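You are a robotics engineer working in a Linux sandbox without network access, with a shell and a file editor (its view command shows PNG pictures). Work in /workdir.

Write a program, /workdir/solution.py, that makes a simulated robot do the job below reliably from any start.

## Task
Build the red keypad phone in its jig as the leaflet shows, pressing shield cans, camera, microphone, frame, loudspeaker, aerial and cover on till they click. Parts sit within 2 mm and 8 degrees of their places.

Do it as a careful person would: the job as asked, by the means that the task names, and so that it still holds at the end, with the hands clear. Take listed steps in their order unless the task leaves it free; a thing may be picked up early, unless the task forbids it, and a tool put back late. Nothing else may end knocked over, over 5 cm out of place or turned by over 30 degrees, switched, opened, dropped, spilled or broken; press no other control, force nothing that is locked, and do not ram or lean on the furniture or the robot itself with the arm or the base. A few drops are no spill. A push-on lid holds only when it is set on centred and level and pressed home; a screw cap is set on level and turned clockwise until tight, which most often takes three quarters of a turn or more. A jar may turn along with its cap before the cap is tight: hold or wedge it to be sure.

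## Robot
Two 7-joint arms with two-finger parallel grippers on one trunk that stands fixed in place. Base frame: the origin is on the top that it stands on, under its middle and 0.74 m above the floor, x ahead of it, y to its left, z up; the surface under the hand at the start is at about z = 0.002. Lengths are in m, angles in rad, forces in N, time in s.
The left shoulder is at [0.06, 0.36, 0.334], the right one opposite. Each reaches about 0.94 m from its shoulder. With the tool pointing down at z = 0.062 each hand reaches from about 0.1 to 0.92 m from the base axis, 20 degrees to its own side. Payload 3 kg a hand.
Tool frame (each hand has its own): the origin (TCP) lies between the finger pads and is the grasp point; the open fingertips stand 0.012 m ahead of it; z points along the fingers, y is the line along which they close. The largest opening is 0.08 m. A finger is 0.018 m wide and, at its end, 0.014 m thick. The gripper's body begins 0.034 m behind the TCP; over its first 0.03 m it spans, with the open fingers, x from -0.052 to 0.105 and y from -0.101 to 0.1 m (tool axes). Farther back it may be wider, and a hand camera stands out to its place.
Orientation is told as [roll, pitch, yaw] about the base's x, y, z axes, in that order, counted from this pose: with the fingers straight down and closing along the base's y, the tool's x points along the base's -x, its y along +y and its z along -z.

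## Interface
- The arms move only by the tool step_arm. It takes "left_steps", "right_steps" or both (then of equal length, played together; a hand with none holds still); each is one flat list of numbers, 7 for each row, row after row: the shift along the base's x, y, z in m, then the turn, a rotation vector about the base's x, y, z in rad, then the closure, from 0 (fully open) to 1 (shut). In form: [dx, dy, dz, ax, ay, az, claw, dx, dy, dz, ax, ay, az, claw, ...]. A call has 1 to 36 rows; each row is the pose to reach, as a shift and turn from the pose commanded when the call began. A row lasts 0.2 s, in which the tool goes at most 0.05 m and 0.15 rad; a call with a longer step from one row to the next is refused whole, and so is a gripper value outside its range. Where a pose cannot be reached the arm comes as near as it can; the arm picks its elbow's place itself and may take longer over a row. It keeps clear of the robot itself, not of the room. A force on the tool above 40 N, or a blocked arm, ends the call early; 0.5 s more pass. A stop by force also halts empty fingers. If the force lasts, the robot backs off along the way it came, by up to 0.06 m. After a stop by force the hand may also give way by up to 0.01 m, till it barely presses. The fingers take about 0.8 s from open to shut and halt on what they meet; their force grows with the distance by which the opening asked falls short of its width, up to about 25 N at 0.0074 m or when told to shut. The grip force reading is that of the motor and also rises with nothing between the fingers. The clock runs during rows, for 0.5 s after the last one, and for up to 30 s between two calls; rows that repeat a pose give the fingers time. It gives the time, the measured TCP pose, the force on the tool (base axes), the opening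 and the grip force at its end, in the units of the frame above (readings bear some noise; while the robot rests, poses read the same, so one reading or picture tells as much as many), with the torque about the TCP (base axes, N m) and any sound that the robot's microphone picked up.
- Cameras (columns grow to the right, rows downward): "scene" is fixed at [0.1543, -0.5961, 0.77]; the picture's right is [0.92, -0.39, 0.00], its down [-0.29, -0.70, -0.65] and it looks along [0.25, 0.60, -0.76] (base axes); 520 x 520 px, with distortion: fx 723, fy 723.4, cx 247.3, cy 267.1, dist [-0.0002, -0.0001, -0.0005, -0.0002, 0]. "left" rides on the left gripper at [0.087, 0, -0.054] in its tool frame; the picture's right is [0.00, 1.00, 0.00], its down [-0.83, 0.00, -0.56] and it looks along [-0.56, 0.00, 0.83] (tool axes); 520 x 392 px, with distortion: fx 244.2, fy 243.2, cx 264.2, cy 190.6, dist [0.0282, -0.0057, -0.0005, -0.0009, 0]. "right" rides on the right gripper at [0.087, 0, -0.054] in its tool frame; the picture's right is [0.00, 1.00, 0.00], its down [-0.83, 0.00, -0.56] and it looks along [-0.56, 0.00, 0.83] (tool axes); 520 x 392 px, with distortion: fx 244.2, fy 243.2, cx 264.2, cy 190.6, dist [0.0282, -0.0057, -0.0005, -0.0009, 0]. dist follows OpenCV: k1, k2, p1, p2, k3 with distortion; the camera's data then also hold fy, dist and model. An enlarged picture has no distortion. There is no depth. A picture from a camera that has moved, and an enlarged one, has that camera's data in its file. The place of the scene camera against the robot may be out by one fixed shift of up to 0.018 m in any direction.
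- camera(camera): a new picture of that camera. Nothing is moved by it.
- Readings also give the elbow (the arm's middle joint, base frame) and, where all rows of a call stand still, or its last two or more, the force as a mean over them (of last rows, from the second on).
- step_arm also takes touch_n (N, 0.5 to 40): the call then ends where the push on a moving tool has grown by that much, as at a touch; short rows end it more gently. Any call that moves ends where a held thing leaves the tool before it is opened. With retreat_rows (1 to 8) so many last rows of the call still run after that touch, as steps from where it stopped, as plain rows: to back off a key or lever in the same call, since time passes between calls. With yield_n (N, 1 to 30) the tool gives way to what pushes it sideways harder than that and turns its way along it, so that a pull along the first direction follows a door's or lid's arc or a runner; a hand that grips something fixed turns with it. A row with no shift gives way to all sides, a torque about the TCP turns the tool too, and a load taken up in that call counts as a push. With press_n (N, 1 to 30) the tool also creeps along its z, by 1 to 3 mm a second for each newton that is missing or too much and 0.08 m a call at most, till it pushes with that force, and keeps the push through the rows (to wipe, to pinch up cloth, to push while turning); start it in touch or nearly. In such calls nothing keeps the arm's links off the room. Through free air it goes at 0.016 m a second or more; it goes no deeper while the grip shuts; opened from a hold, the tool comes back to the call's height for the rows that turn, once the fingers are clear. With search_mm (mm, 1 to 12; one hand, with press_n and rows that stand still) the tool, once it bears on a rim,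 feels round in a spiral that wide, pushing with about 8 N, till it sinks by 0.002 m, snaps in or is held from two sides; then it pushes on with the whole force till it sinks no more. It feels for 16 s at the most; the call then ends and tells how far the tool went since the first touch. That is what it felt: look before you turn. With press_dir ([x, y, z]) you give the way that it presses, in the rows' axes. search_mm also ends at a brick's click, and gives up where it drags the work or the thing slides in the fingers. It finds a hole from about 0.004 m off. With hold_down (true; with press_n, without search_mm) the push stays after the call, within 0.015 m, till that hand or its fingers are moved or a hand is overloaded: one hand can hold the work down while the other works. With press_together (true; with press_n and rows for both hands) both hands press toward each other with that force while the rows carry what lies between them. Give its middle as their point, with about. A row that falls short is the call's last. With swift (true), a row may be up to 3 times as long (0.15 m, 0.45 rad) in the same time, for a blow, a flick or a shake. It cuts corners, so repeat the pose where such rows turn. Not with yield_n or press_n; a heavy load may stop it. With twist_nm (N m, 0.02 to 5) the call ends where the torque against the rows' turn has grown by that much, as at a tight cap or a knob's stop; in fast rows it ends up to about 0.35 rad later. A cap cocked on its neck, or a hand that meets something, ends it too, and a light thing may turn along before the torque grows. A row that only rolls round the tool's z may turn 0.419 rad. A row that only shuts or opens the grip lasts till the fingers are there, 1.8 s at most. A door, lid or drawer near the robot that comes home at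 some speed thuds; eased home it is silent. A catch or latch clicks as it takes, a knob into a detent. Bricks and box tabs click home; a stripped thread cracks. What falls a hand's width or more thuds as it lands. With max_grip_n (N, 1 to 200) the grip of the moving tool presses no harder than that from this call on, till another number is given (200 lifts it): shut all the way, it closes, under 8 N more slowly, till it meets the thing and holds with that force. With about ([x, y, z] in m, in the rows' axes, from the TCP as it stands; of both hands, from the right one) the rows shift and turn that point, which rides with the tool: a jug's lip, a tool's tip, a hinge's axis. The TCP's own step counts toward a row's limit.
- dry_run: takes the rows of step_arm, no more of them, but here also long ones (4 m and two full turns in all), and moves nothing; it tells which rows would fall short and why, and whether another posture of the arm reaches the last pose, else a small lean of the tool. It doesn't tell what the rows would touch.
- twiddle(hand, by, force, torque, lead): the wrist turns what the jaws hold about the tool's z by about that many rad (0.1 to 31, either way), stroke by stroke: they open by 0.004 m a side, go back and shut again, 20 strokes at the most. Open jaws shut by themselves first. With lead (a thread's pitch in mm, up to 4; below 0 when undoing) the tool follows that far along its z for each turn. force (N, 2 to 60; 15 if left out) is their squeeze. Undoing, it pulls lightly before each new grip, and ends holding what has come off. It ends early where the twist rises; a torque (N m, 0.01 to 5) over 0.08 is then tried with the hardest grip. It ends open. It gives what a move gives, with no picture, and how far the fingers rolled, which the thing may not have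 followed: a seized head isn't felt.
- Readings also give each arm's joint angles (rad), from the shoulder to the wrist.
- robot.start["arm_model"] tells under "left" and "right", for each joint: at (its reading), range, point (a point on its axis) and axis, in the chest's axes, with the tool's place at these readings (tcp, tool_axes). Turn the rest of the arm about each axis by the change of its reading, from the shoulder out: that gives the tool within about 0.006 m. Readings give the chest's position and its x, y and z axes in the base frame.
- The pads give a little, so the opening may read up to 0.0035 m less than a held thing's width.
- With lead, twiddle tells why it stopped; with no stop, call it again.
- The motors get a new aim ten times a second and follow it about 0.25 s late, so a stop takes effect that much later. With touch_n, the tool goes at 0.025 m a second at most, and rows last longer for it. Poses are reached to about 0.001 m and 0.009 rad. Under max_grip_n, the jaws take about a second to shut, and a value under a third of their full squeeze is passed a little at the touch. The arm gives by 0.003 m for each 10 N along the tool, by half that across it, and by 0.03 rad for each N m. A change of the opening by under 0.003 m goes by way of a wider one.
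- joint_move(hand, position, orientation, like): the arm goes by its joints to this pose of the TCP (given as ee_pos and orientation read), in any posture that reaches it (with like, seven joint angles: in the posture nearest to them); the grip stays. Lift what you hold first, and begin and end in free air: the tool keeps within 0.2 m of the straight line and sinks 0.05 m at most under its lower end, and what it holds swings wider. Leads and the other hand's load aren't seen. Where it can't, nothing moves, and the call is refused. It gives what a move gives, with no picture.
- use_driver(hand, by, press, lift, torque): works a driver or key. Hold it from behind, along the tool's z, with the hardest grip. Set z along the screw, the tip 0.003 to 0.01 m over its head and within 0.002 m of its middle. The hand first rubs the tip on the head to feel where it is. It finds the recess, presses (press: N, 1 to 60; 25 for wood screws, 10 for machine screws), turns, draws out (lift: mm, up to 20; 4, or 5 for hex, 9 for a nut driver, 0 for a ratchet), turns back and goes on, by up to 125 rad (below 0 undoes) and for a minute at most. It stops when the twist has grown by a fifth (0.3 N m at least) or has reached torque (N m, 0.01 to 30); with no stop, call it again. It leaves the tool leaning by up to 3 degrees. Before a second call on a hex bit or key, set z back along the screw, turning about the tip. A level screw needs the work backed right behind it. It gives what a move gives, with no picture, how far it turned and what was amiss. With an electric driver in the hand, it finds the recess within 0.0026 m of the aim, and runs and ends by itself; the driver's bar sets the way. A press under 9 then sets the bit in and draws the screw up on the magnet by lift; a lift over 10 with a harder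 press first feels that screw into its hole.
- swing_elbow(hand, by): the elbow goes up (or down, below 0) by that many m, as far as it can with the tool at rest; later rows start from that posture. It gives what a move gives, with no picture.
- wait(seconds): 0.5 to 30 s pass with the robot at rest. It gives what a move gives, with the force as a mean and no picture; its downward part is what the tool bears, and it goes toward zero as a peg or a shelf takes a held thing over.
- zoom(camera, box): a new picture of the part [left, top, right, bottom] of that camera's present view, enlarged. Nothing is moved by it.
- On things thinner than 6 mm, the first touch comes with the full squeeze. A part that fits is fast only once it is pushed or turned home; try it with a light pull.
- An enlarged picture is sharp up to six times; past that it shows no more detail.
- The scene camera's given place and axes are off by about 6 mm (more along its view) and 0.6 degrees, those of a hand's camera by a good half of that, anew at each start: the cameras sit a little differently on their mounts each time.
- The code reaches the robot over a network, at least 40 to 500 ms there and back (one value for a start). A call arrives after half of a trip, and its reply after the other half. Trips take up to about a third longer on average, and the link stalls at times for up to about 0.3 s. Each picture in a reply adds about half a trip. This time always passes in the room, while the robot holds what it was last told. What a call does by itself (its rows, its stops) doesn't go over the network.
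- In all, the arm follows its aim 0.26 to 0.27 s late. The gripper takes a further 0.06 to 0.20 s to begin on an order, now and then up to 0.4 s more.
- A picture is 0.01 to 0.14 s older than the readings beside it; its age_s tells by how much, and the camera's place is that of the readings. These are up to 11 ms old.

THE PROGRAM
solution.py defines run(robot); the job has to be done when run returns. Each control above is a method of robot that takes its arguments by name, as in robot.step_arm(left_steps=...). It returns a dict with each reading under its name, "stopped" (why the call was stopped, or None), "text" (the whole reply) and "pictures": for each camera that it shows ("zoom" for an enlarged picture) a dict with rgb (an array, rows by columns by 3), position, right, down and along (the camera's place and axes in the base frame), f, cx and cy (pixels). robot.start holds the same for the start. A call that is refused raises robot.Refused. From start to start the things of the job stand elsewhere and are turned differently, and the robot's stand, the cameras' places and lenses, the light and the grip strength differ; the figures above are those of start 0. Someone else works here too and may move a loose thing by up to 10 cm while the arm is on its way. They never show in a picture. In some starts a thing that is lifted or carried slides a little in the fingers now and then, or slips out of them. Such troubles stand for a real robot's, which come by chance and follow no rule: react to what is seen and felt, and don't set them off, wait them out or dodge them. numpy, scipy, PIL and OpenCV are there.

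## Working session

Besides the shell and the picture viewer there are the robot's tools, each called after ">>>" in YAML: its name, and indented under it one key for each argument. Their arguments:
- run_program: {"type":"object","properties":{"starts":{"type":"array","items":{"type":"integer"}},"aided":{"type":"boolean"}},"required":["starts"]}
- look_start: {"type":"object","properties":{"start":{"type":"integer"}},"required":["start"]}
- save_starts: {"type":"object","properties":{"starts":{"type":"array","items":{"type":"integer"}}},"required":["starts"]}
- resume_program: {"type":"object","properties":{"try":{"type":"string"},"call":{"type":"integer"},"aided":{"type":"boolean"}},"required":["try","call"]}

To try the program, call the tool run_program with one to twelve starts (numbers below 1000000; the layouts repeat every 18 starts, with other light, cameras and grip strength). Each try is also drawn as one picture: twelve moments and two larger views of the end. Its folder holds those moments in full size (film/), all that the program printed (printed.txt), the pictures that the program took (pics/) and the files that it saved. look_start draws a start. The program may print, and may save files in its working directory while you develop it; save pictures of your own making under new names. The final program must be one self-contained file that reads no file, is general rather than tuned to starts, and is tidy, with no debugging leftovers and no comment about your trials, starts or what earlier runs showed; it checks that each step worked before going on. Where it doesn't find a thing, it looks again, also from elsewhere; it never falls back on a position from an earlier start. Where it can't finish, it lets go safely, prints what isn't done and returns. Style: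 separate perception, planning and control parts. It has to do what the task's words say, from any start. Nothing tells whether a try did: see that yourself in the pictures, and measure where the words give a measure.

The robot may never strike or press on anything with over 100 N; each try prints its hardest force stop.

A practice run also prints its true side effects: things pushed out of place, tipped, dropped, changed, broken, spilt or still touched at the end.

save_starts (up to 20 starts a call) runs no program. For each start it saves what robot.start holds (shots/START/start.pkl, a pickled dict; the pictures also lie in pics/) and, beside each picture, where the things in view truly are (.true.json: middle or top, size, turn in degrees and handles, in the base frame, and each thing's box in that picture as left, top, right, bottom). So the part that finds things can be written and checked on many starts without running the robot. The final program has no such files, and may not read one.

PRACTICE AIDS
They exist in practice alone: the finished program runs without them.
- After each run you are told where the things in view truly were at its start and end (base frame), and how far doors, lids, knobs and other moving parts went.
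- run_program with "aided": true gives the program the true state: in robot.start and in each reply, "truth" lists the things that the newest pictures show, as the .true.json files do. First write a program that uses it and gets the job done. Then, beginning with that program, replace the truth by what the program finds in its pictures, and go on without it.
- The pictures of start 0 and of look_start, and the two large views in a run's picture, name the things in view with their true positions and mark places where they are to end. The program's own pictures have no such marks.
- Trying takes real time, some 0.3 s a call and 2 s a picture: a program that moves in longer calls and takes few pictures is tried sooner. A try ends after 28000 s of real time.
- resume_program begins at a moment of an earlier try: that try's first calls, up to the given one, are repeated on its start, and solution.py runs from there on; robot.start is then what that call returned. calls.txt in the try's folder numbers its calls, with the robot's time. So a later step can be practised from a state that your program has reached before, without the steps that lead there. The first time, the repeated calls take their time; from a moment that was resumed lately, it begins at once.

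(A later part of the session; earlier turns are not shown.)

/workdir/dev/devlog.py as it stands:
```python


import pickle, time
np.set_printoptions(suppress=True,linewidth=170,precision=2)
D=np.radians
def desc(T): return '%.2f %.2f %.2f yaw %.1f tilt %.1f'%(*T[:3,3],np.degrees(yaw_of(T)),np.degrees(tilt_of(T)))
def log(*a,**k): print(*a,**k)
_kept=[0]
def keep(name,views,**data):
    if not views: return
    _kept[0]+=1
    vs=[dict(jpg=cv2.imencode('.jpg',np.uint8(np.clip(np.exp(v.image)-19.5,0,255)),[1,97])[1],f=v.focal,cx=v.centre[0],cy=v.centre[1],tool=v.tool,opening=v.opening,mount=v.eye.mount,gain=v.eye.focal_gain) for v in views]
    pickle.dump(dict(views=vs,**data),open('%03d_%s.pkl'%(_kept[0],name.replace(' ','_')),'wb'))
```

```bash
cd /workdir && ls && wc -l src/*.py && cat dev/build.sh && cut -c1-260 runs/044_start7/printed.txt | head -60
```

```text
__pycache__
dev
pics
runs
shots
solution.py
src
start0
surveys
tmp
   100 src/a_base.py
   266 src/b_models.py
   106 src/b_parts.py
   276 src/c_see.py
   191 src/d_find.py
   200 src/d_survey.py
    95 src/e_kin.py
   236 src/f_plan.py
   288 src/f_task.py
   259 src/g_hand.py
   412 src/h_job.py
  2429 total
#!/bin/bash
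# dev/build.sh [extra.py] : src + dev helpers + extras -> solution.py.  R=runs/NNN_startK/state_CALL.pk dev/build.sh resumes from that checkpoint
cd /workdir; cat src/[a-z]_*.py dev/devlog.py dev/devrun.py "$@" > solution.py
if [ -n "$R" ]; then echo "RESUME = '/workdir/$R'" >> solution.py; fi
python -m py_compile solution.py; python -m pyflakes solution.py 2>/dev/null | grep -v redefinition | head
left hand would fall short: row 14, 15, 16, 17, 18, 19, 20, 21, 22, 23, 24, 25, 26, 27, 28, 29, 30, 31, 32, 33, 34, 35, 36 (row 14: the arm would meet the robot's body; short by 0.005 m and 0.0 rad; no clear posture reaches the last pose from here)
left (60, 360) -45 180 0 | row 14, 15, 16, 17, 18, 19, 20, 21, 22, 23, 24, 25, 26, 27, 28, 29, 30, 31, 32, 33, 34, 35, 36 (row 14: the arm would meet the robot's body; short by 0.005 m and 0.0 rad; no clear posture reaches the last pose from here)
left (60, 360) -45 180 -15 | row 17, 18, 19, 20, 21, 22, 23, 24, 25, 26, 27, 28, 29, 30, 31, 32, 33, 34, 35, 36 (row 17: the arm would meet the robot's body; short by 0.007 m and 0.0 rad; no clear posture reaches the last pose from here)
left (60, 360) -45 180 -28 | row 15, 16, 17, 18, 19, 20, 21, 22, 23, 24, 25, 26, 27, 28, 29, 30, 31, 32, 33, 34, 35, 36 (row 15: joint 4, 7 at its end (1 is at the shoulder); short by 0.007 m and 0.0 rad; no clear posture reaches the last pose from here)
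left (60, 360) -45 0 45 | row 18, 19, 20, 21, 22, 23, 24, 25, 26, 27, 28, 29, 30, 31, 32, 33, 34, 35, 36 (row 18: the arm would meet the robot's body; short by 0.005 m and 0.0 rad; no clear posture reaches the last pose from here)
left (60, 360) -45 90 0 | row 3, 4, 5, 6, 7, 8, 9, 10, 11, 12, 13, 14, 15, 16, 17, 18, 19, 20, 21, 22, 23, 24, 25, 26, 27, 28, 29, 30, 31, 32, 33, 34, 35, 36 (row 3: the arm would meet the robot's body; short by 0.007 m and 0.0 rad; no clear posture reache
left (60, 360) -45 135 0 | row 9, 10, 11, 12, 13, 14, 15, 16, 17, 18, 19, 20, 21, 22, 23, 24, 25, 26, 27, 28, 29, 30, 31, 32, 33, 34, 35, 36 (row 9: the arm would meet the robot's body; short by 0.005 m and 0.0 rad; no clear posture reaches the last pose fr
right (60, 360) -45 180 0 | row 14, 15, 16, 17, 18, 19, 20, 21, 22, 23, 24, 25, 26, 27, 28, 29, 30, 31, 32, 33, 34, 35, 36 (row 14: the arm would meet the robot's body; short by 0.005 m and 0.0 rad; no clear posture reaches the last pose from here)
right (60, 360) -45 180 -15 | row 17, 18, 19, 20, 21, 22, 23, 24, 25, 26, 27, 28, 29, 30, 31, 32, 33, 34, 35, 36 (row 17: the arm would meet the robot's body; short by 0.007 m and 0.0 rad; no clear posture reaches the last pose from here)
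right (60, 360) -45 180 -28 | row 19, 20, 21, 22, 23, 24, 25, 26, 27, 28, 29, 30, 31, 32, 33, 34, 35, 36 (row 19: the arm would meet the other arm; short by 0.003 m and 0.0 rad; no clear posture reaches the last pose from here)
right (60, 360) -45 0 45 the right hand finds no way
right (60, 360) -45 90 0 | row 2, 3, 4, 5, 6, 7, 8, 9, 10, 11, 12, 13, 14, 15, 16, 17, 18, 19, 20, 21, 22, 23, 24, 25, 26, 27, 28, 29, 30, 31, 32, 33, 34, 35, 36 (row 2: the arm would meet the robot's body; short by 0.014 m and 0.0 rad; no clear posture rea
right (60, 360) -45 135 0 | row 11, 12, 13, 14, 15, 16, 17, 18, 19, 20, 21, 22, 23, 24, 25, 26, 27, 28, 29, 30, 31, 32, 33, 34, 35, 36 (row 11: the arm would meet the robot's body; short by 0.003 m and 0.0 rad; no clear posture reaches the last pose from her
right (60, 360) -80 180 0 the right hand finds no way
right (60, 360) -80 180 -15 | row 17, 18, 19, 20, 21, 22, 23, 24, 25, 26, 27, 28, 29, 30, 31, 32, 33, 34, 35, 36 (row 17: the arm would meet the robot's body; short by 0.005 m and 0.0 rad; no clear posture reaches the last pose from here)
right (60, 360) -80 180 -28 the right hand finds no way
right (60, 360) -80 0 45 the right hand finds no way
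right (60, 360) -80 90 0 the right hand finds no way
right (60, 360) -80 135 0 the right hand finds no way
right (0, 0) 20 180 0 the right hand finds no way
right (0, 0) 20 180 -15 the right hand finds no way
right (0, 0) 20 180 -28 the right hand finds no way
right (0, 0) 20 0 45 the right hand finds no way
right (0, 0) 20 90 0 the right hand finds no way
right (0, 0) 20 135 0 the right hand finds no way
left (0, 0) 30 180 0 | row 30, 31, 32, 33, 34, 35, 36 (row 30: the arm would meet the robot's body; short by 0.006 m and 0.0 rad; no clear posture reaches the last pose from here)
left (0, 0) 30 180 -15 | row 33, 34, 35, 36 (row 33: the arm would meet the robot's body; short by 0.006 m and 0.0 rad; no clear posture reaches the last pose from here; it does with the tool turned by [-0.262, 0.454, 0.0] rad about the base axes)
left (0, 0) 30 180 -28 | row 36 (row 36: the arm would meet the robot's body; short by 0.006 m and 0.0 rad; no clear posture reaches the last pose from here; it does with the tool turned by [-0.122, 0.227, 0.0] rad about the base axes)
refused
refused
refused
refused
left (0, 0) 30 0 45 | None
left (0, 0) 30 90 0 | row 18, 19, 20, 21, 22, 23, 24, 25, 26, 27, 28, 29, 30, 31, 32, 33, 34, 35, 36 (row 18: the arm would meet the robot's body; short by 0.007 m and 0.0 rad; no clear posture reaches the last pose from here)
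left (0, 0) 30 135 0 | row 28, 29, 30, 31, 32, 33, 34, 35, 36 (row 28: the arm would meet the robot's body; short by 0.004 m and 0.0 rad; no clear posture reaches the last pose from here)
left (60, 360) 0 180 0 | row 15, 16, 17, 18, 19, 20, 21, 22, 23, 24, 25, 26, 27, 28, 29, 30, 31, 32, 33, 34, 35, 36 (row 15: the arm would meet the robot's body; short by 0.007 m and 0.0 rad; no clear posture reaches the last pose from here)
left (60, 360) 0 180 -15 | row 17, 18, 19, 20, 21, 22, 23, 24, 25, 26, 27, 28, 29, 30, 31, 32, 33, 34, 35, 36 (row 17: the arm would meet the robot's body; short by 0.004 m and 0.0 rad; no clear posture reaches the last pose from here)
left (60, 360) 0 180 -28 | row 15, 16, 17, 18, 19, 20, 21, 22, 23, 24, 25, 26, 27, 28, 29, 30, 31, 32, 33, 34, 35, 36 (row 15: joint 4, 7 at its end (1 is at the shoulder); short by 0.007 m and 0.0 rad; no clear posture reaches the last pose from here)
left (60, 360) 0 0 45 | row 19, 20, 21, 22, 23, 24, 25, 26, 27, 28, 29, 30, 31, 32, 33, 34, 35, 36 (row 19: the arm would meet the robot's body; short by 0.007 m and 0.0 rad; no clear posture reaches the last pose from here)
refused
refused
refused
refused
left (60, 360) 0 90 0 | row 4, 5, 6, 7, 8, 9, 10, 11, 12, 13, 14, 15, 16, 17, 18, 19, 20, 21, 22, 23, 24, 25, 26, 27, 28, 29, 30, 31, 32, 33, 34, 35, 36 (row 4: the arm would meet the robot's body; short by 0.006 m and 0.0 rad; no clear posture reaches t
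left (60, 360) 0 135 0 | row 9, 10, 11, 12, 13, 14, 15, 16, 17, 18, 19, 20, 21, 22, 23, 24, 25, 26, 27, 28, 29, 30, 31, 32, 33, 34, 35, 36 (row 9: the arm would meet the robot's body; short by 0.003 m and 0.0 rad; no clear posture reaches the last pose fr
Not fitted: front shell, earpiece, display, keypad, circuit board, small shield can, large shield can, microphone, camera, inner frame, aerial, vibration motor, loudspeaker, SIM card, torch, earphone jack, battery, back cover
clock 325.7
```

```bash
cd /workdir && cat src/a_base.py src/b_models.py src/b_parts.py
```

```text
"""Builds the red keypad phone in its jig.

Lengths are in millimetres and angles in radians; only the calls to the robot use metres.
Sections: geometry, part models, perception, planning, control, the job.
"""
import itertools
from dataclasses import dataclass, field, replace

import cv2
import numpy as np
from scipy.ndimage import binary_opening, distance_transform_edt, gaussian_filter1d, label, map_coordinates
from scipy.optimize import least_squares
from scipy.sparse.csgraph import dijkstra
from scipy.spatial.transform import Rotation

# ======================================================================================
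# Geometry: poses are 4 x 4 matrices
# ======================================================================================

UP = np.array([0.0, 0.0, 1.0])
FINGERS_DOWN = np.diag([-1.0, 1.0, -1.0, 1.0])


def pose(position=(0, 0, 0), turn=(0, 0, 0)):
    """Pose from a position and a rotation vector."""
    T = np.eye(4)
    T[:3, :3] = cv2.Rodrigues(np.array(turn, float))[0]
    T[:3, 3] = position
    return T


def flat(x, y, z=0.0, yaw=0.0):
    return pose((x, y, z), (0, 0, yaw))


def inverse(T):
    out = np.eye(4)
    out[:3, :3] = T[:3, :3].T
    out[:3, 3] = -T[:3, :3].T @ T[:3, 3]
    return out


def apply(T, points):
    return np.asarray(points, float) @ T[:3, :3].T + T[:3, 3]


def shifted(T, shift):
    """T moved along the base axes."""
    out = T.copy()
    out[:3, 3] += shift
    return out


def raised(T, height):
    return shifted(T, (0, 0, height))


def at_height(T, z):
    return raised(T, z - T[2, 3])


def rotvec(R):
    return Rotation.from_matrix(R[:3, :3]).as_rotvec()


def yaw_of(T):
    return np.arctan2(T[1, 0] - T[0, 1], T[0, 0] + T[1, 1])


def tilt_of(T):
    return np.arccos(np.clip(T[2, 2], -1, 1))


def levelled(T):
    return flat(*T[:3, 3], yaw_of(T))


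def wrap(angle, period=2 * np.pi):
    return (angle + period / 2) % period - period / 2


def unit(v):
    return v / np.maximum(np.linalg.norm(v, axis=-1, keepdims=True), 1e-12)


def tool_down(x, y, z, yaw):
    return flat(x, y, z, yaw) @ FINGERS_DOWN


def levelled_tool(T):
    return levelled(T @ FINGERS_DOWN) @ FINGERS_DOWN


def between(A, B, share):
    """Pose on the straight way from A to B."""
    T = pose(turn=share * rotvec(B[:3, :3] @ A[:3, :3].T)) @ A
    T[:3, 3] = A[:3, 3] + share * (B[:3, 3] - A[:3, 3])
    return T


# ======================================================================================
# Part models: flat patches stacked from the bottom up, as seen from above.
# A part's origin is the middle of its underside, and its +y points to the phone's top.
# ======================================================================================


def box(x, y, width, length, radius=0.0):
    """Counter-clockwise outline of a rectangle with rounded corners."""
    outline = []
    for quarter, (sx, sy) in enumerate([(1, 1), (-1, 1), (-1, -1), (1, -1)]):
        for angle in (quarter + np.linspace(0, 1, 7 if radius else 1)) * np.pi / 2:
            outline.append([x + sx * (width / 2 - radius) + radius * np.cos(angle),
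                            y + sy * (length / 2 - radius) + radius * np.sin(angle)])
    return np.array(outline)


def disc(x, y, diameter):
    angles = np.linspace(0, 2 * np.pi, 32, endpoint=False)
    return np.c_[x + diameter / 2 * np.cos(angles), y + diameter / 2 * np.sin(angles)]


@dataclass
class Patch:
    outline: np.ndarray
    z: float
    colour: tuple = None  # None: an opening
    foot: float = None  # the patch tops a block that reaches down to here
    lip: float = None  # height of a recess's edge


def pocket(outer, inner, top, floor, rim_colour, floor_colour):
    """A rim with a chamfered lead-in round a recess."""
    return [Patch(outer, top, rim_colour), Patch(inner, floor, floor_colour, lip=top - 1)]


def log_colour(rgb):
    return np.log(np.asarray(rgb, np.float32) + 20)


class Model:
    """The shape and look of a thing: a height map, sample points on its edges and on its faces."""

    CELL = 0.2

    def __init__(self, patches, symmetry=1):
        self.patches, self.symmetry = patches, symmetry
        corners = np.vstack([p.outline for p in patches])
        self.size = np.r_[np.ptp(corners, axis=0), max(p.z for p in patches)]
        self.radius = np.linalg.norm(corners, axis=1).max()
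        self.corner = corners.min(0) - 2
        self.labels = np.full(np.ceil((self.size[1::-1] + 4) / self.CELL).astype(int), -1, np.int32)
        for i, patch in enumerate(patches):
            cells = np.round((patch.outline - self.corner) / self.CELL * 16).astype(np.int32)
            cv2.fillPoly(self.labels, [cells], i, shift=4)
        self.known = np.array([p.colour is not None for p in patches] + [False])
        self.heights = np.where(self.known, [p.z for p in patches] + [0], -np.inf)
        self.colours = log_colour([p.colour or (0, 0, 0) for p in patches] + [(0, 0, 0)])
        self.points, self.normals, self.contrasts, self.owners = self._edge_samples()
        self.face_points, self.face_owners = self._face_samples()
        self.template = self._template()

    def label_at(self, xy):
        cells = np.round((xy[..., :2] - self.corner) / self.CELL).astype(int)
        cells = np.clip(cells, 0, np.array(self.labels.shape[::-1]) - 1)
        return self.labels[cells[..., 1], cells[..., 0]]

    def height_at(self, xy):
        return self.heights[self.label_at(xy)]

    def _edge_samples(self):
        samples = []
        for i, patch in enumerate(self.patches):
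            ring = np.vstack([patch.outline, patch.outline[:1]])
            along = np.r_[0, np.cumsum(np.linalg.norm(np.diff(ring, axis=0), axis=1))]
            count = int(max(12, along[-1] / np.clip(self.radius / 14, 0.5, 2.5)))
            at = (np.arange(count) + 0.5) * along[-1] / count
            side = np.searchsorted(along, at) - 1
            tangent = unit(ring[side + 1] - ring[side])
            xy = ring[side] + tangent * (at - along[side])[:, None]
            normal = np.c_[tangent[:, 1], -tangent[:, 0]]
            inner, outer = self.label_at(xy - 0.35 * normal), self.label_at(xy + 0.35 * normal)
            contrast = self.colours[i] - self.colours[outer]
            signed = self.known[i] & self.known[outer] & (np.linalg.norm(contrast, axis=1) > 0.4)
            contrast = unit(contrast) * signed[:, None]
            keep = (inner == i) & (outer < i)
            for z in [patch.lip or patch.z] + ([] if patch.foot is None else [patch.foot]):
                rows = np.c_[xy, np.full(count, z), normal, np.zeros(count), contrast, np.full(count, i)]
                samples.append(rows[keep])
        samples = np.vstack(samples)
        return samples[:, :3], samples[:, 3:6], samples[:, 6:9], samples[:, 9].astype(int)

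    def _face_samples(self):
        step = self.radius / 22
        xy = np.mgrid[-self.radius:self.radius:step, -self.radius:self.radius:step].reshape(2, -1).T
        labels = self.label_at(xy)
        keep = self.known[labels]
        for shift in ((1, 0), (0, 1), (-1, 0), (0, -1)):
            keep &= self.label_at(xy + np.array(shift) * max(0.4, step / 3)) == labels
        return np.c_[xy, self.heights[labels]][keep], labels[keep]

    def _template(self):
        """A few edge points with their normals, and a few face points with their colours, for a coarse search."""
        def spread(chosen, count):
            chosen = np.flatnonzero(chosen)
            return chosen[np.unique(np.linspace(0, len(chosen) - 1, count).astype(int))] if len(chosen) else chosen

        upper = np.array([self.patches[i].foot != z for i, z in zip(self.owners, self.points[:, 2])])
        broad = np.array([np.ptp(p.outline, axis=0).min() > self.radius / 20 + 0.45 for p in self.patches])
        marked = (self.contrasts.any(1) | ~self.known[self.owners]) & broad[self.owners]
        edges = np.r_[spread(upper & (self.owners == 0), 36), spread(upper & marked, 24)]
        shades, shade_of = np.unique(self.colours[self.face_owners], axis=0, return_inverse=True)
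        shares = np.sqrt(np.bincount(shade_of.ravel()))
        faces = np.concatenate([spread(shade_of.ravel() == i, round(24 * share / shares.sum()))
                                for i, share in enumerate(shares)])
        return self.points[edges], self.normals[edges], self.face_points[faces], shades, shade_of.ravel()[faces]

    def turned_to(self, T, yaw):
        """Of the poses that look the same as T, the one nearest to the yaw."""
        turn = wrap(yaw - yaw_of(T))
        return T @ flat(0, 0, 0, turn - wrap(turn, 2 * np.pi / self.symmetry) if self.symmetry else turn)

    def rim(self, T):
        """Points round the thing's lower and upper outline."""
        return apply(T, self.points[self.owners == 0])

    def hides(self, points, eye):
        """Whether the thing stands between the points and the eye; all in its own frame."""
        rays = eye - points
        rises = np.array([0.5, 1.0, 1.7, 2.6, 3.8, 5.5, 8.0])[:, None, None]
        probes = points + rays / np.maximum(rays[:, 2:], 1.0) * rises
        return np.any(self.height_at(probes) > probes[..., 2] + 0.3, axis=0)


RED, BLACK, GOLD, STEEL = (125, 42, 38), (48, 50, 52), (185, 152, 78), (180, 178, 168)
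GREEN, WHITE, CHIP = (46, 92, 72), (188, 188, 178), (40, 42, 40)


def jig_model():
    patches = [Patch(box(0, 0, 91.8, 161.8, 6), 9.45, (154, 151, 142))]
    for sx, sy in itertools.product((-1, 1), repeat=2):
        for thickness, top in ((4.6, 12.4), (2.4, 14.5)):
            patches += [Patch(box(sx * (32 - thickness / 2), sy * 58.3, thickness, 12), top, BLACK, foot=10),
                        Patch(box(sx * 21.4, sy * (69 - thickness / 2), 12, thickness), top, BLACK, foot=10)]
    return Model(patches, symmetry=2)


def tray_model(width):
    return Model([Patch(box(0, 0, width, 146, 8), 4, (150, 155, 155))], symmetry=2)


def shell_model():
    return Model(
        [Patch(box(0, 0, 54, 128, 4.5), 7.2, RED, foot=0.3), Patch(box(0, 0, 50.8, 124.8, 3), 1.2, RED, lip=6.5)]
        + pocket(box(0, 17.1, 47.6, 63.6, 2.5), box(0, 17.1, 43.7, 59.6, 0.8), 4.8, 1.2, RED, RED)
        + pocket(box(0, 54.3, 18.2, 10.2, 2.5), box(0, 54.3, 15.6, 7.6, 1.3), 4.8, 1.2, RED, RED)
        + [Patch(box(0, 18.6, 37.9, 50.8, 0.8), 1.4, (40, 41, 35)), Patch(box(0, 54.3, 9.6, 1.5, 0.7), 1.3, BLACK),
           Patch(box(0, -38.6, 42.6, 40.7), 0.6)])


def earpiece_model():
    return Model([Patch(box(0, 0, 15, 7, 1), 2.6, BLACK, foot=0), Patch(box(0, 0, 8, 5, 0.6), 2.8, STEEL),
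                  Patch(box(-5.7, 0, 1.4, 4), 2.9, GOLD), Patch(box(5.7, 0, 1.4, 4), 2.9, GOLD)], symmetry=2)


def display_model():
    return Model([Patch(box(0, 0, 43, 59, 0.8), 2.4, (142, 140, 130), foot=0),
                  Patch(box(0, 13.2, 26, 9), 2.45, WHITE), Patch(box(0, -19.8, 24, 17.6), 2.45, (160, 105, 48)),
                  Patch(box(0, -24.6, 16, 3.7), 3.2, GOLD)])


def keypad_model():
    domes = [Patch(disc(x, y, 4.3), 4.7, (132, 132, 121)) for x in (-15, 0, 15) for y in (1.7, -4.4, -11, -17.6)]
    return Model([Patch(box(0, 0, 49.7, 46.8, 3), 4.5, (180, 180, 170), foot=2.4),
                  Patch(box(-17, 14, 9.5, 10.7, 2.5), 4.7, (70, 131, 90)),
                  Patch(box(17, 14, 9.5, 10.7, 2.5), 4.7, (167, 81, 76))] + domes)


def board_model():
    chips = [(-9, 29, 17.7, 13.5, 2.4), (13.5, 29, 8.5, 6.4, 2.4), (-12, 6, 9.2, 9.2, 1.7), (3, 7, 6.2, 7.2, 1.7),
             (-16, -44, 6.1, 6.1, 1.7)]
    contacts = [Patch(box(x, y, 1.3, 4.2), 3.5, GOLD) for x in (-2.5, 0, 2.5) for y in (-18.3, -25.3)]
    return Model(
        [Patch(box(0, 0, 50, 124, 3), 1.0, GREEN, foot=0)]
        + pocket(box(0, 50, 11.4, 11.4, 1.8), box(0, 50, 8.9, 8.9, 0.6), 3.6, 1.0, STEEL, GREEN)
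        + pocket(box(14, -53, 9.8, 9.8, 2.2), box(14, -53, 7.5, 7.5, 1.2), 2.5, 1.0, STEEL, GREEN)
        + [Patch(box(-9, 29, 22.1, 18, 1), 2.3, STEEL), Patch(box(-9, 29, 20.6, 16.4, 0.4), 1, GREEN, lip=2.7),
           Patch(box(13.5, 29, 13.1, 10.9, 1), 2.3, STEEL), Patch(box(13.5, 29, 11.6, 9.4, 0.4), 1, GREEN, lip=2.7)]
        + [Patch(box(x, y, w, h), z, CHIP) for x, y, w, h, z in chips]
        + [Patch(box(15, 4.1, 4, 6), 2.1, STEEL), Patch(box(-6.1, -54.9, 8, 6), 2.8, STEEL),
           Patch(box(0, -21.8, 17, 27, 0.5), 3.3, STEEL), Patch(box(0, -21.8, 10.9, 12.8), 3.45, CHIP)] + contacts)


def can_model(width, length, height):
    holes = [Patch(disc(sx * width / 4, sy * length / 4, 1.05), height, BLACK) for sx in (-1, 1) for sy in (-1, 1)]
    return Model([Patch(box(0, 0, width - 0.15, length - 0.15, 1.2), height - 0.2, STEEL, foot=0)] + holes, symmetry=2)


def microphone_model():
    return Model([Patch(box(0, 0, 7, 7, 0.9), 2.1, (58, 96, 144), foot=0), Patch(disc(0, 0, 4.35), 2.3, GOLD)],
                 symmetry=4)


def camera_model():
    return Model([Patch(box(0, 0, 8.4, 8.4, 0.4), 3.6, BLACK, foot=0), Patch(disc(0, 0, 6.4), 5.6, BLACK),
                  Patch(disc(0, 0, 3.2), 5.7, (40, 60, 95))], symmetry=4)


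def frame_model():
    rims = [(box(-15.4, 52.4, 10, 16, 2), box(-15.4, 52.4, 7.8, 13.8, 1), 6.3),
            (box(15, 54, 13, 12, 2), box(15, 54, 10.8, 9.8, 1), 6.3),
            (disc(-8, 26, 27.1), disc(-8, 26, 24.6), 6.4), (disc(14.7, 20, 12.9), disc(14.7, 20, 10.8), 5.5),
            (box(0, -19.1, 43.2, 58.2, 2.5), box(0, -19.1, 40.8, 55.8, 1), 6.4),
            (box(0, -54.7, 42.8, 12, 2), box(0, -54.7, 40.8, 9.9, 1), 5.5)]
    return Model(
        [Patch(box(0, 0, 50, 124, 3), 6.3, BLACK, foot=0.1), Patch(box(0, 0, 47.4, 121.6, 2), 3.8, BLACK, lip=6.9)]
        + [patch for outer, inner, top in rims for patch in pocket(outer, inner, top, 3.8, BLACK, BLACK)]
        + [Patch(box(0, 50, 12, 12), 3.8), Patch(box(0, -22, 16, 26.1), 3.8),
           Patch(np.array([(8.1, -12.6), (12.1, -9), (8.1, -9)]), 3.85, WHITE)]
        + [Patch(box(x, 6.9, 1.9, 3.8), 4, GOLD) for x in (-15, -11.5, -8)])


def aerial_model():
    bars = [(-10.4, 2.5, 14), (-12, -2.5, 11), (-10.4, 0, 8), (-2, 0, 4.8)]
    posts = [(-16.8, 0, 6), (-7, -1.25, 3.5), (-3.9, 1.25, 3.5)]
    trace = [box(s * x, s * y, w, 1.1) for x, y, w in bars for s in (-1, 1)]
    trace += [box(s * x, s * y, 1.1, h) for x, y, h in posts for s in (-1, 1)]
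    return Model([Patch(box(0, 0, 40, 9, 1), 4, BLACK, foot=0)] + [Patch(t, 4.1, (175, 124, 85)) for t in trace],
                 symmetry=2)


def motor_model():
    return Model([Patch(disc(0, 0, 10), 2.8, STEEL, foot=0), Patch(disc(0, 0, 7.2), 3.1, (181, 160, 75))], symmetry=0)


def loudspeaker_model():
    return Model([Patch(disc(0, 0, 24), 4, BLACK, foot=0), Patch(disc(0, 0, 15), 5.3, STEEL)], symmetry=0)


def sim_model():
    outline = np.array([(7.5, -12.5), (7.5, 9.5), (4.5, 12.5), (-7.5, 12.5), (-7.5, -12.5)])
    return Model([Patch(outline, 0.8, (207, 179, 64), foot=0)])


def torch_model():
    return Model([Patch(box(0, 0, 10, 9, 1), 5.6, WHITE, foot=0), Patch(disc(0, 0, 3), 5.8, (196, 184, 102))],
                 symmetry=2)


def jack_model():
    pads = [Patch(box(x, y, 1.1, 2.2), 5.1, (210, 165, 80)) for x in (-2, 2) for y in (-3, 3)]
    return Model([Patch(box(0, 0, 7, 13, 0.5), 5, (194, 114, 59), foot=0)] + pads, symmetry=2)


def battery_model():
    contacts = [Patch(box(x, 23.6, 2.3, 6.3), 6.6, GOLD) for x in (-15, -11.5, -8)]
    return Model([Patch(box(0, 0, 40, 55, 0.8), 6.5, (48, 70, 104), foot=0),
                  Patch(box(0, 22.5, 38, 8.3), 6.55, WHITE)] + contacts)


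def cover_model():
    slots = [Patch(box(-7.8, 26.2 + 3.2 * k, w, 1.2, 0.6), 11.6, BLACK) for k, w in
             ((-2, 12), (-1, 17), (0, 19), (1, 17), (2, 12))]
    return Model([Patch(box(0, 0, 54, 128, 4.5), 10.7, RED, foot=0), Patch(box(0, 50.2, 13, 13, 3), 11.6, BLACK),
                  Patch(disc(15, 54.1, 7), 11.6, WHITE)] + slots)


# ======================================================================================
# The build, in the leaflet's order
# ======================================================================================

TABLE_TOP, MAT_TOP, TRAY_TOP = 0.0, 2.0, 6.0
CLICK_RISE = 1.5  # a part lies this much higher before it has clicked
ACROSS, ALONG = 0, 1  # the part's axis along which the fingers close


@dataclass
class Grip:
    axis: int
    tip: float  # height of the fingertips over the part's underside
    shifts: tuple = (0,)  # of the fingers along the gripped sides
    squeeze: float = 3.0


@dataclass
class Press:
    spot: tuple  # on the part
    axis: int
    force: float  # the most that it bears, in newtons


@dataclass(eq=False)
class Thing:
    name: str
    model: Model
    rest: float = MAT_TOP  # the usual height of its underside
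    pose: np.ndarray = None
    leads: list = field(default_factory=list)  # further places where it may be

    @property
    def place(self):
        return self.pose


@dataclass(eq=False)
class Part(Thing):
    host: Thing = None
    seat: tuple = None  # in the host's frame
    grips: list = None
    press: Press = None
    tray: Thing = None
    placed: bool = False  # let go at its place
    clicked: bool = False
    fitted: bool = False  # seen to be home
    presses: int = 0  # since it was last set down
    nudges: int = 0
    misses: int = 0  # looks in a row that did not show it clearly
    doubts: int = 0  # such looks at the place where it is now thought to be
    failed_grasps: list = field(default_factory=list)

    @property
    def place(self):
        """Where it belongs."""
        fitted = isinstance(self.host, Part) and self.host.fitted
        return levelled(self.host.pose if fitted else self.host.place) @ flat(*self.seat)

    @property
    def mouth(self):
        """Where it is let go."""
        return raised(self.place, CLICK_RISE - 0.7 if self.press else 0)


def phone_kit():
    """The jig, the two trays and the parts."""
    jig = Thing("jig", jig_model())
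    wide, small = Thing("wide tray", tray_model(236)), Thing("small tray", tray_model(186))
    parts = []

    def add(name, model, tray, host, seat, grips, press=None, on_stand=13.1):
        parts.append(Part(name, model, on_stand if tray else MAT_TOP, None, [], host, seat, grips, press, tray))
        return parts[-1]

    spread = (0, -15, 15, -30, 30)
    shell = add("front shell", shell_model(), None, jig, (0, 0, 10), [Grip(ACROSS, 1.5, spread)])
    add("earpiece", earpiece_model(), small, shell, (0, 54.3, 1.7), [Grip(ACROSS, 0.6, (-4.8, 4.8))])
    add("display", display_model(), wide, shell, (0, 17.1, 1.9), [Grip(ALONG, 0.7), Grip(ACROSS, 0.5)])
    add("keypad", keypad_model(), wide, shell, (0, -38.5, 0.2), [Grip(ACROSS, 2.7), Grip(ALONG, 2.7)])
    board = add("circuit board", board_model(), wide, shell, (0, 0, 5.0), [Grip(ACROSS, -0.5, spread[:3])])
    add("small shield can", can_model(15, 13, 2.6), small, board, (13.5, 29, 1.1),
        [Grip(ALONG, 0.4), Grip(ACROSS, 0.4)], Press((0, 0, 2.4), ALONG, 14), on_stand=11.3)
    add("large shield can", can_model(24, 20, 2.6), None, board, (-9, 29, 1.1),
        [Grip(ALONG, 0.5, (0, -5, 5)), Grip(ACROSS, 0.5, (0, -5, 5))], Press((0, 0, 2.4), ALONG, 14))
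    add("microphone", microphone_model(), small, board, (14, -53, 1.1),
        [Grip(ACROSS, 0, (5, -5)), Grip(ALONG, 0, (5, -5))], Press((0, 0, 2.3), ACROSS, 12))
    add("camera", camera_model(), small, board, (0, 50, 1.1),
        [Grip(ACROSS, 1), Grip(ALONG, 1)], Press((0, 0, 5.7), ACROSS, 12))
    frame = add("inner frame", frame_model(), None, board, (0, 0, 1.1),
                [Grip(ACROSS, 2.5, spread)], Press((0, -1, 3.8), ACROSS, 18))
    add("aerial", aerial_model(), small, frame, (0, -54.7, 3.8),
        [Grip(ALONG, 1.6), Grip(ACROSS, 1.6)], Press((0, 0, 4.1), ACROSS, 5))
    add("vibration motor", motor_model(), small, frame, (14.7, 20, 3.8), [Grip(ALONG, 0.4)])
    add("loudspeaker", loudspeaker_model(), small, frame, (-8, 26, 3.8),
        [Grip(ALONG, 1.6), Grip(ACROSS, 1.6)], Press((0, 0, 5.3), ALONG, 10))
    add("SIM card", sim_model(), small, frame, (0, -22, 2.6),
        [Grip(ALONG, -1.2, squeeze=2), Grip(ACROSS, -3, squeeze=2)])
    add("torch", torch_model(), small, frame, (15, 54, 3.8), [Grip(ACROSS, 2.8), Grip(ALONG, 2.8)])
    add("earphone jack", jack_model(), small, frame, (-15.4, 52.4, 3.8), [Grip(ACROSS, 2.5), Grip(ALONG, 2.5)])
    add("battery", battery_model(), None, frame, (0, -19.1, 3.8), [Grip(ACROSS, 3.3), Grip(ALONG, 3.3)])
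    add("back cover", cover_model(), None, shell, (0, 0, 7.5),
        [Grip(ACROSS, 4, spread)], Press((0, 0, 10.7), ALONG, 25))
    return jig, [wide, small], parts
```

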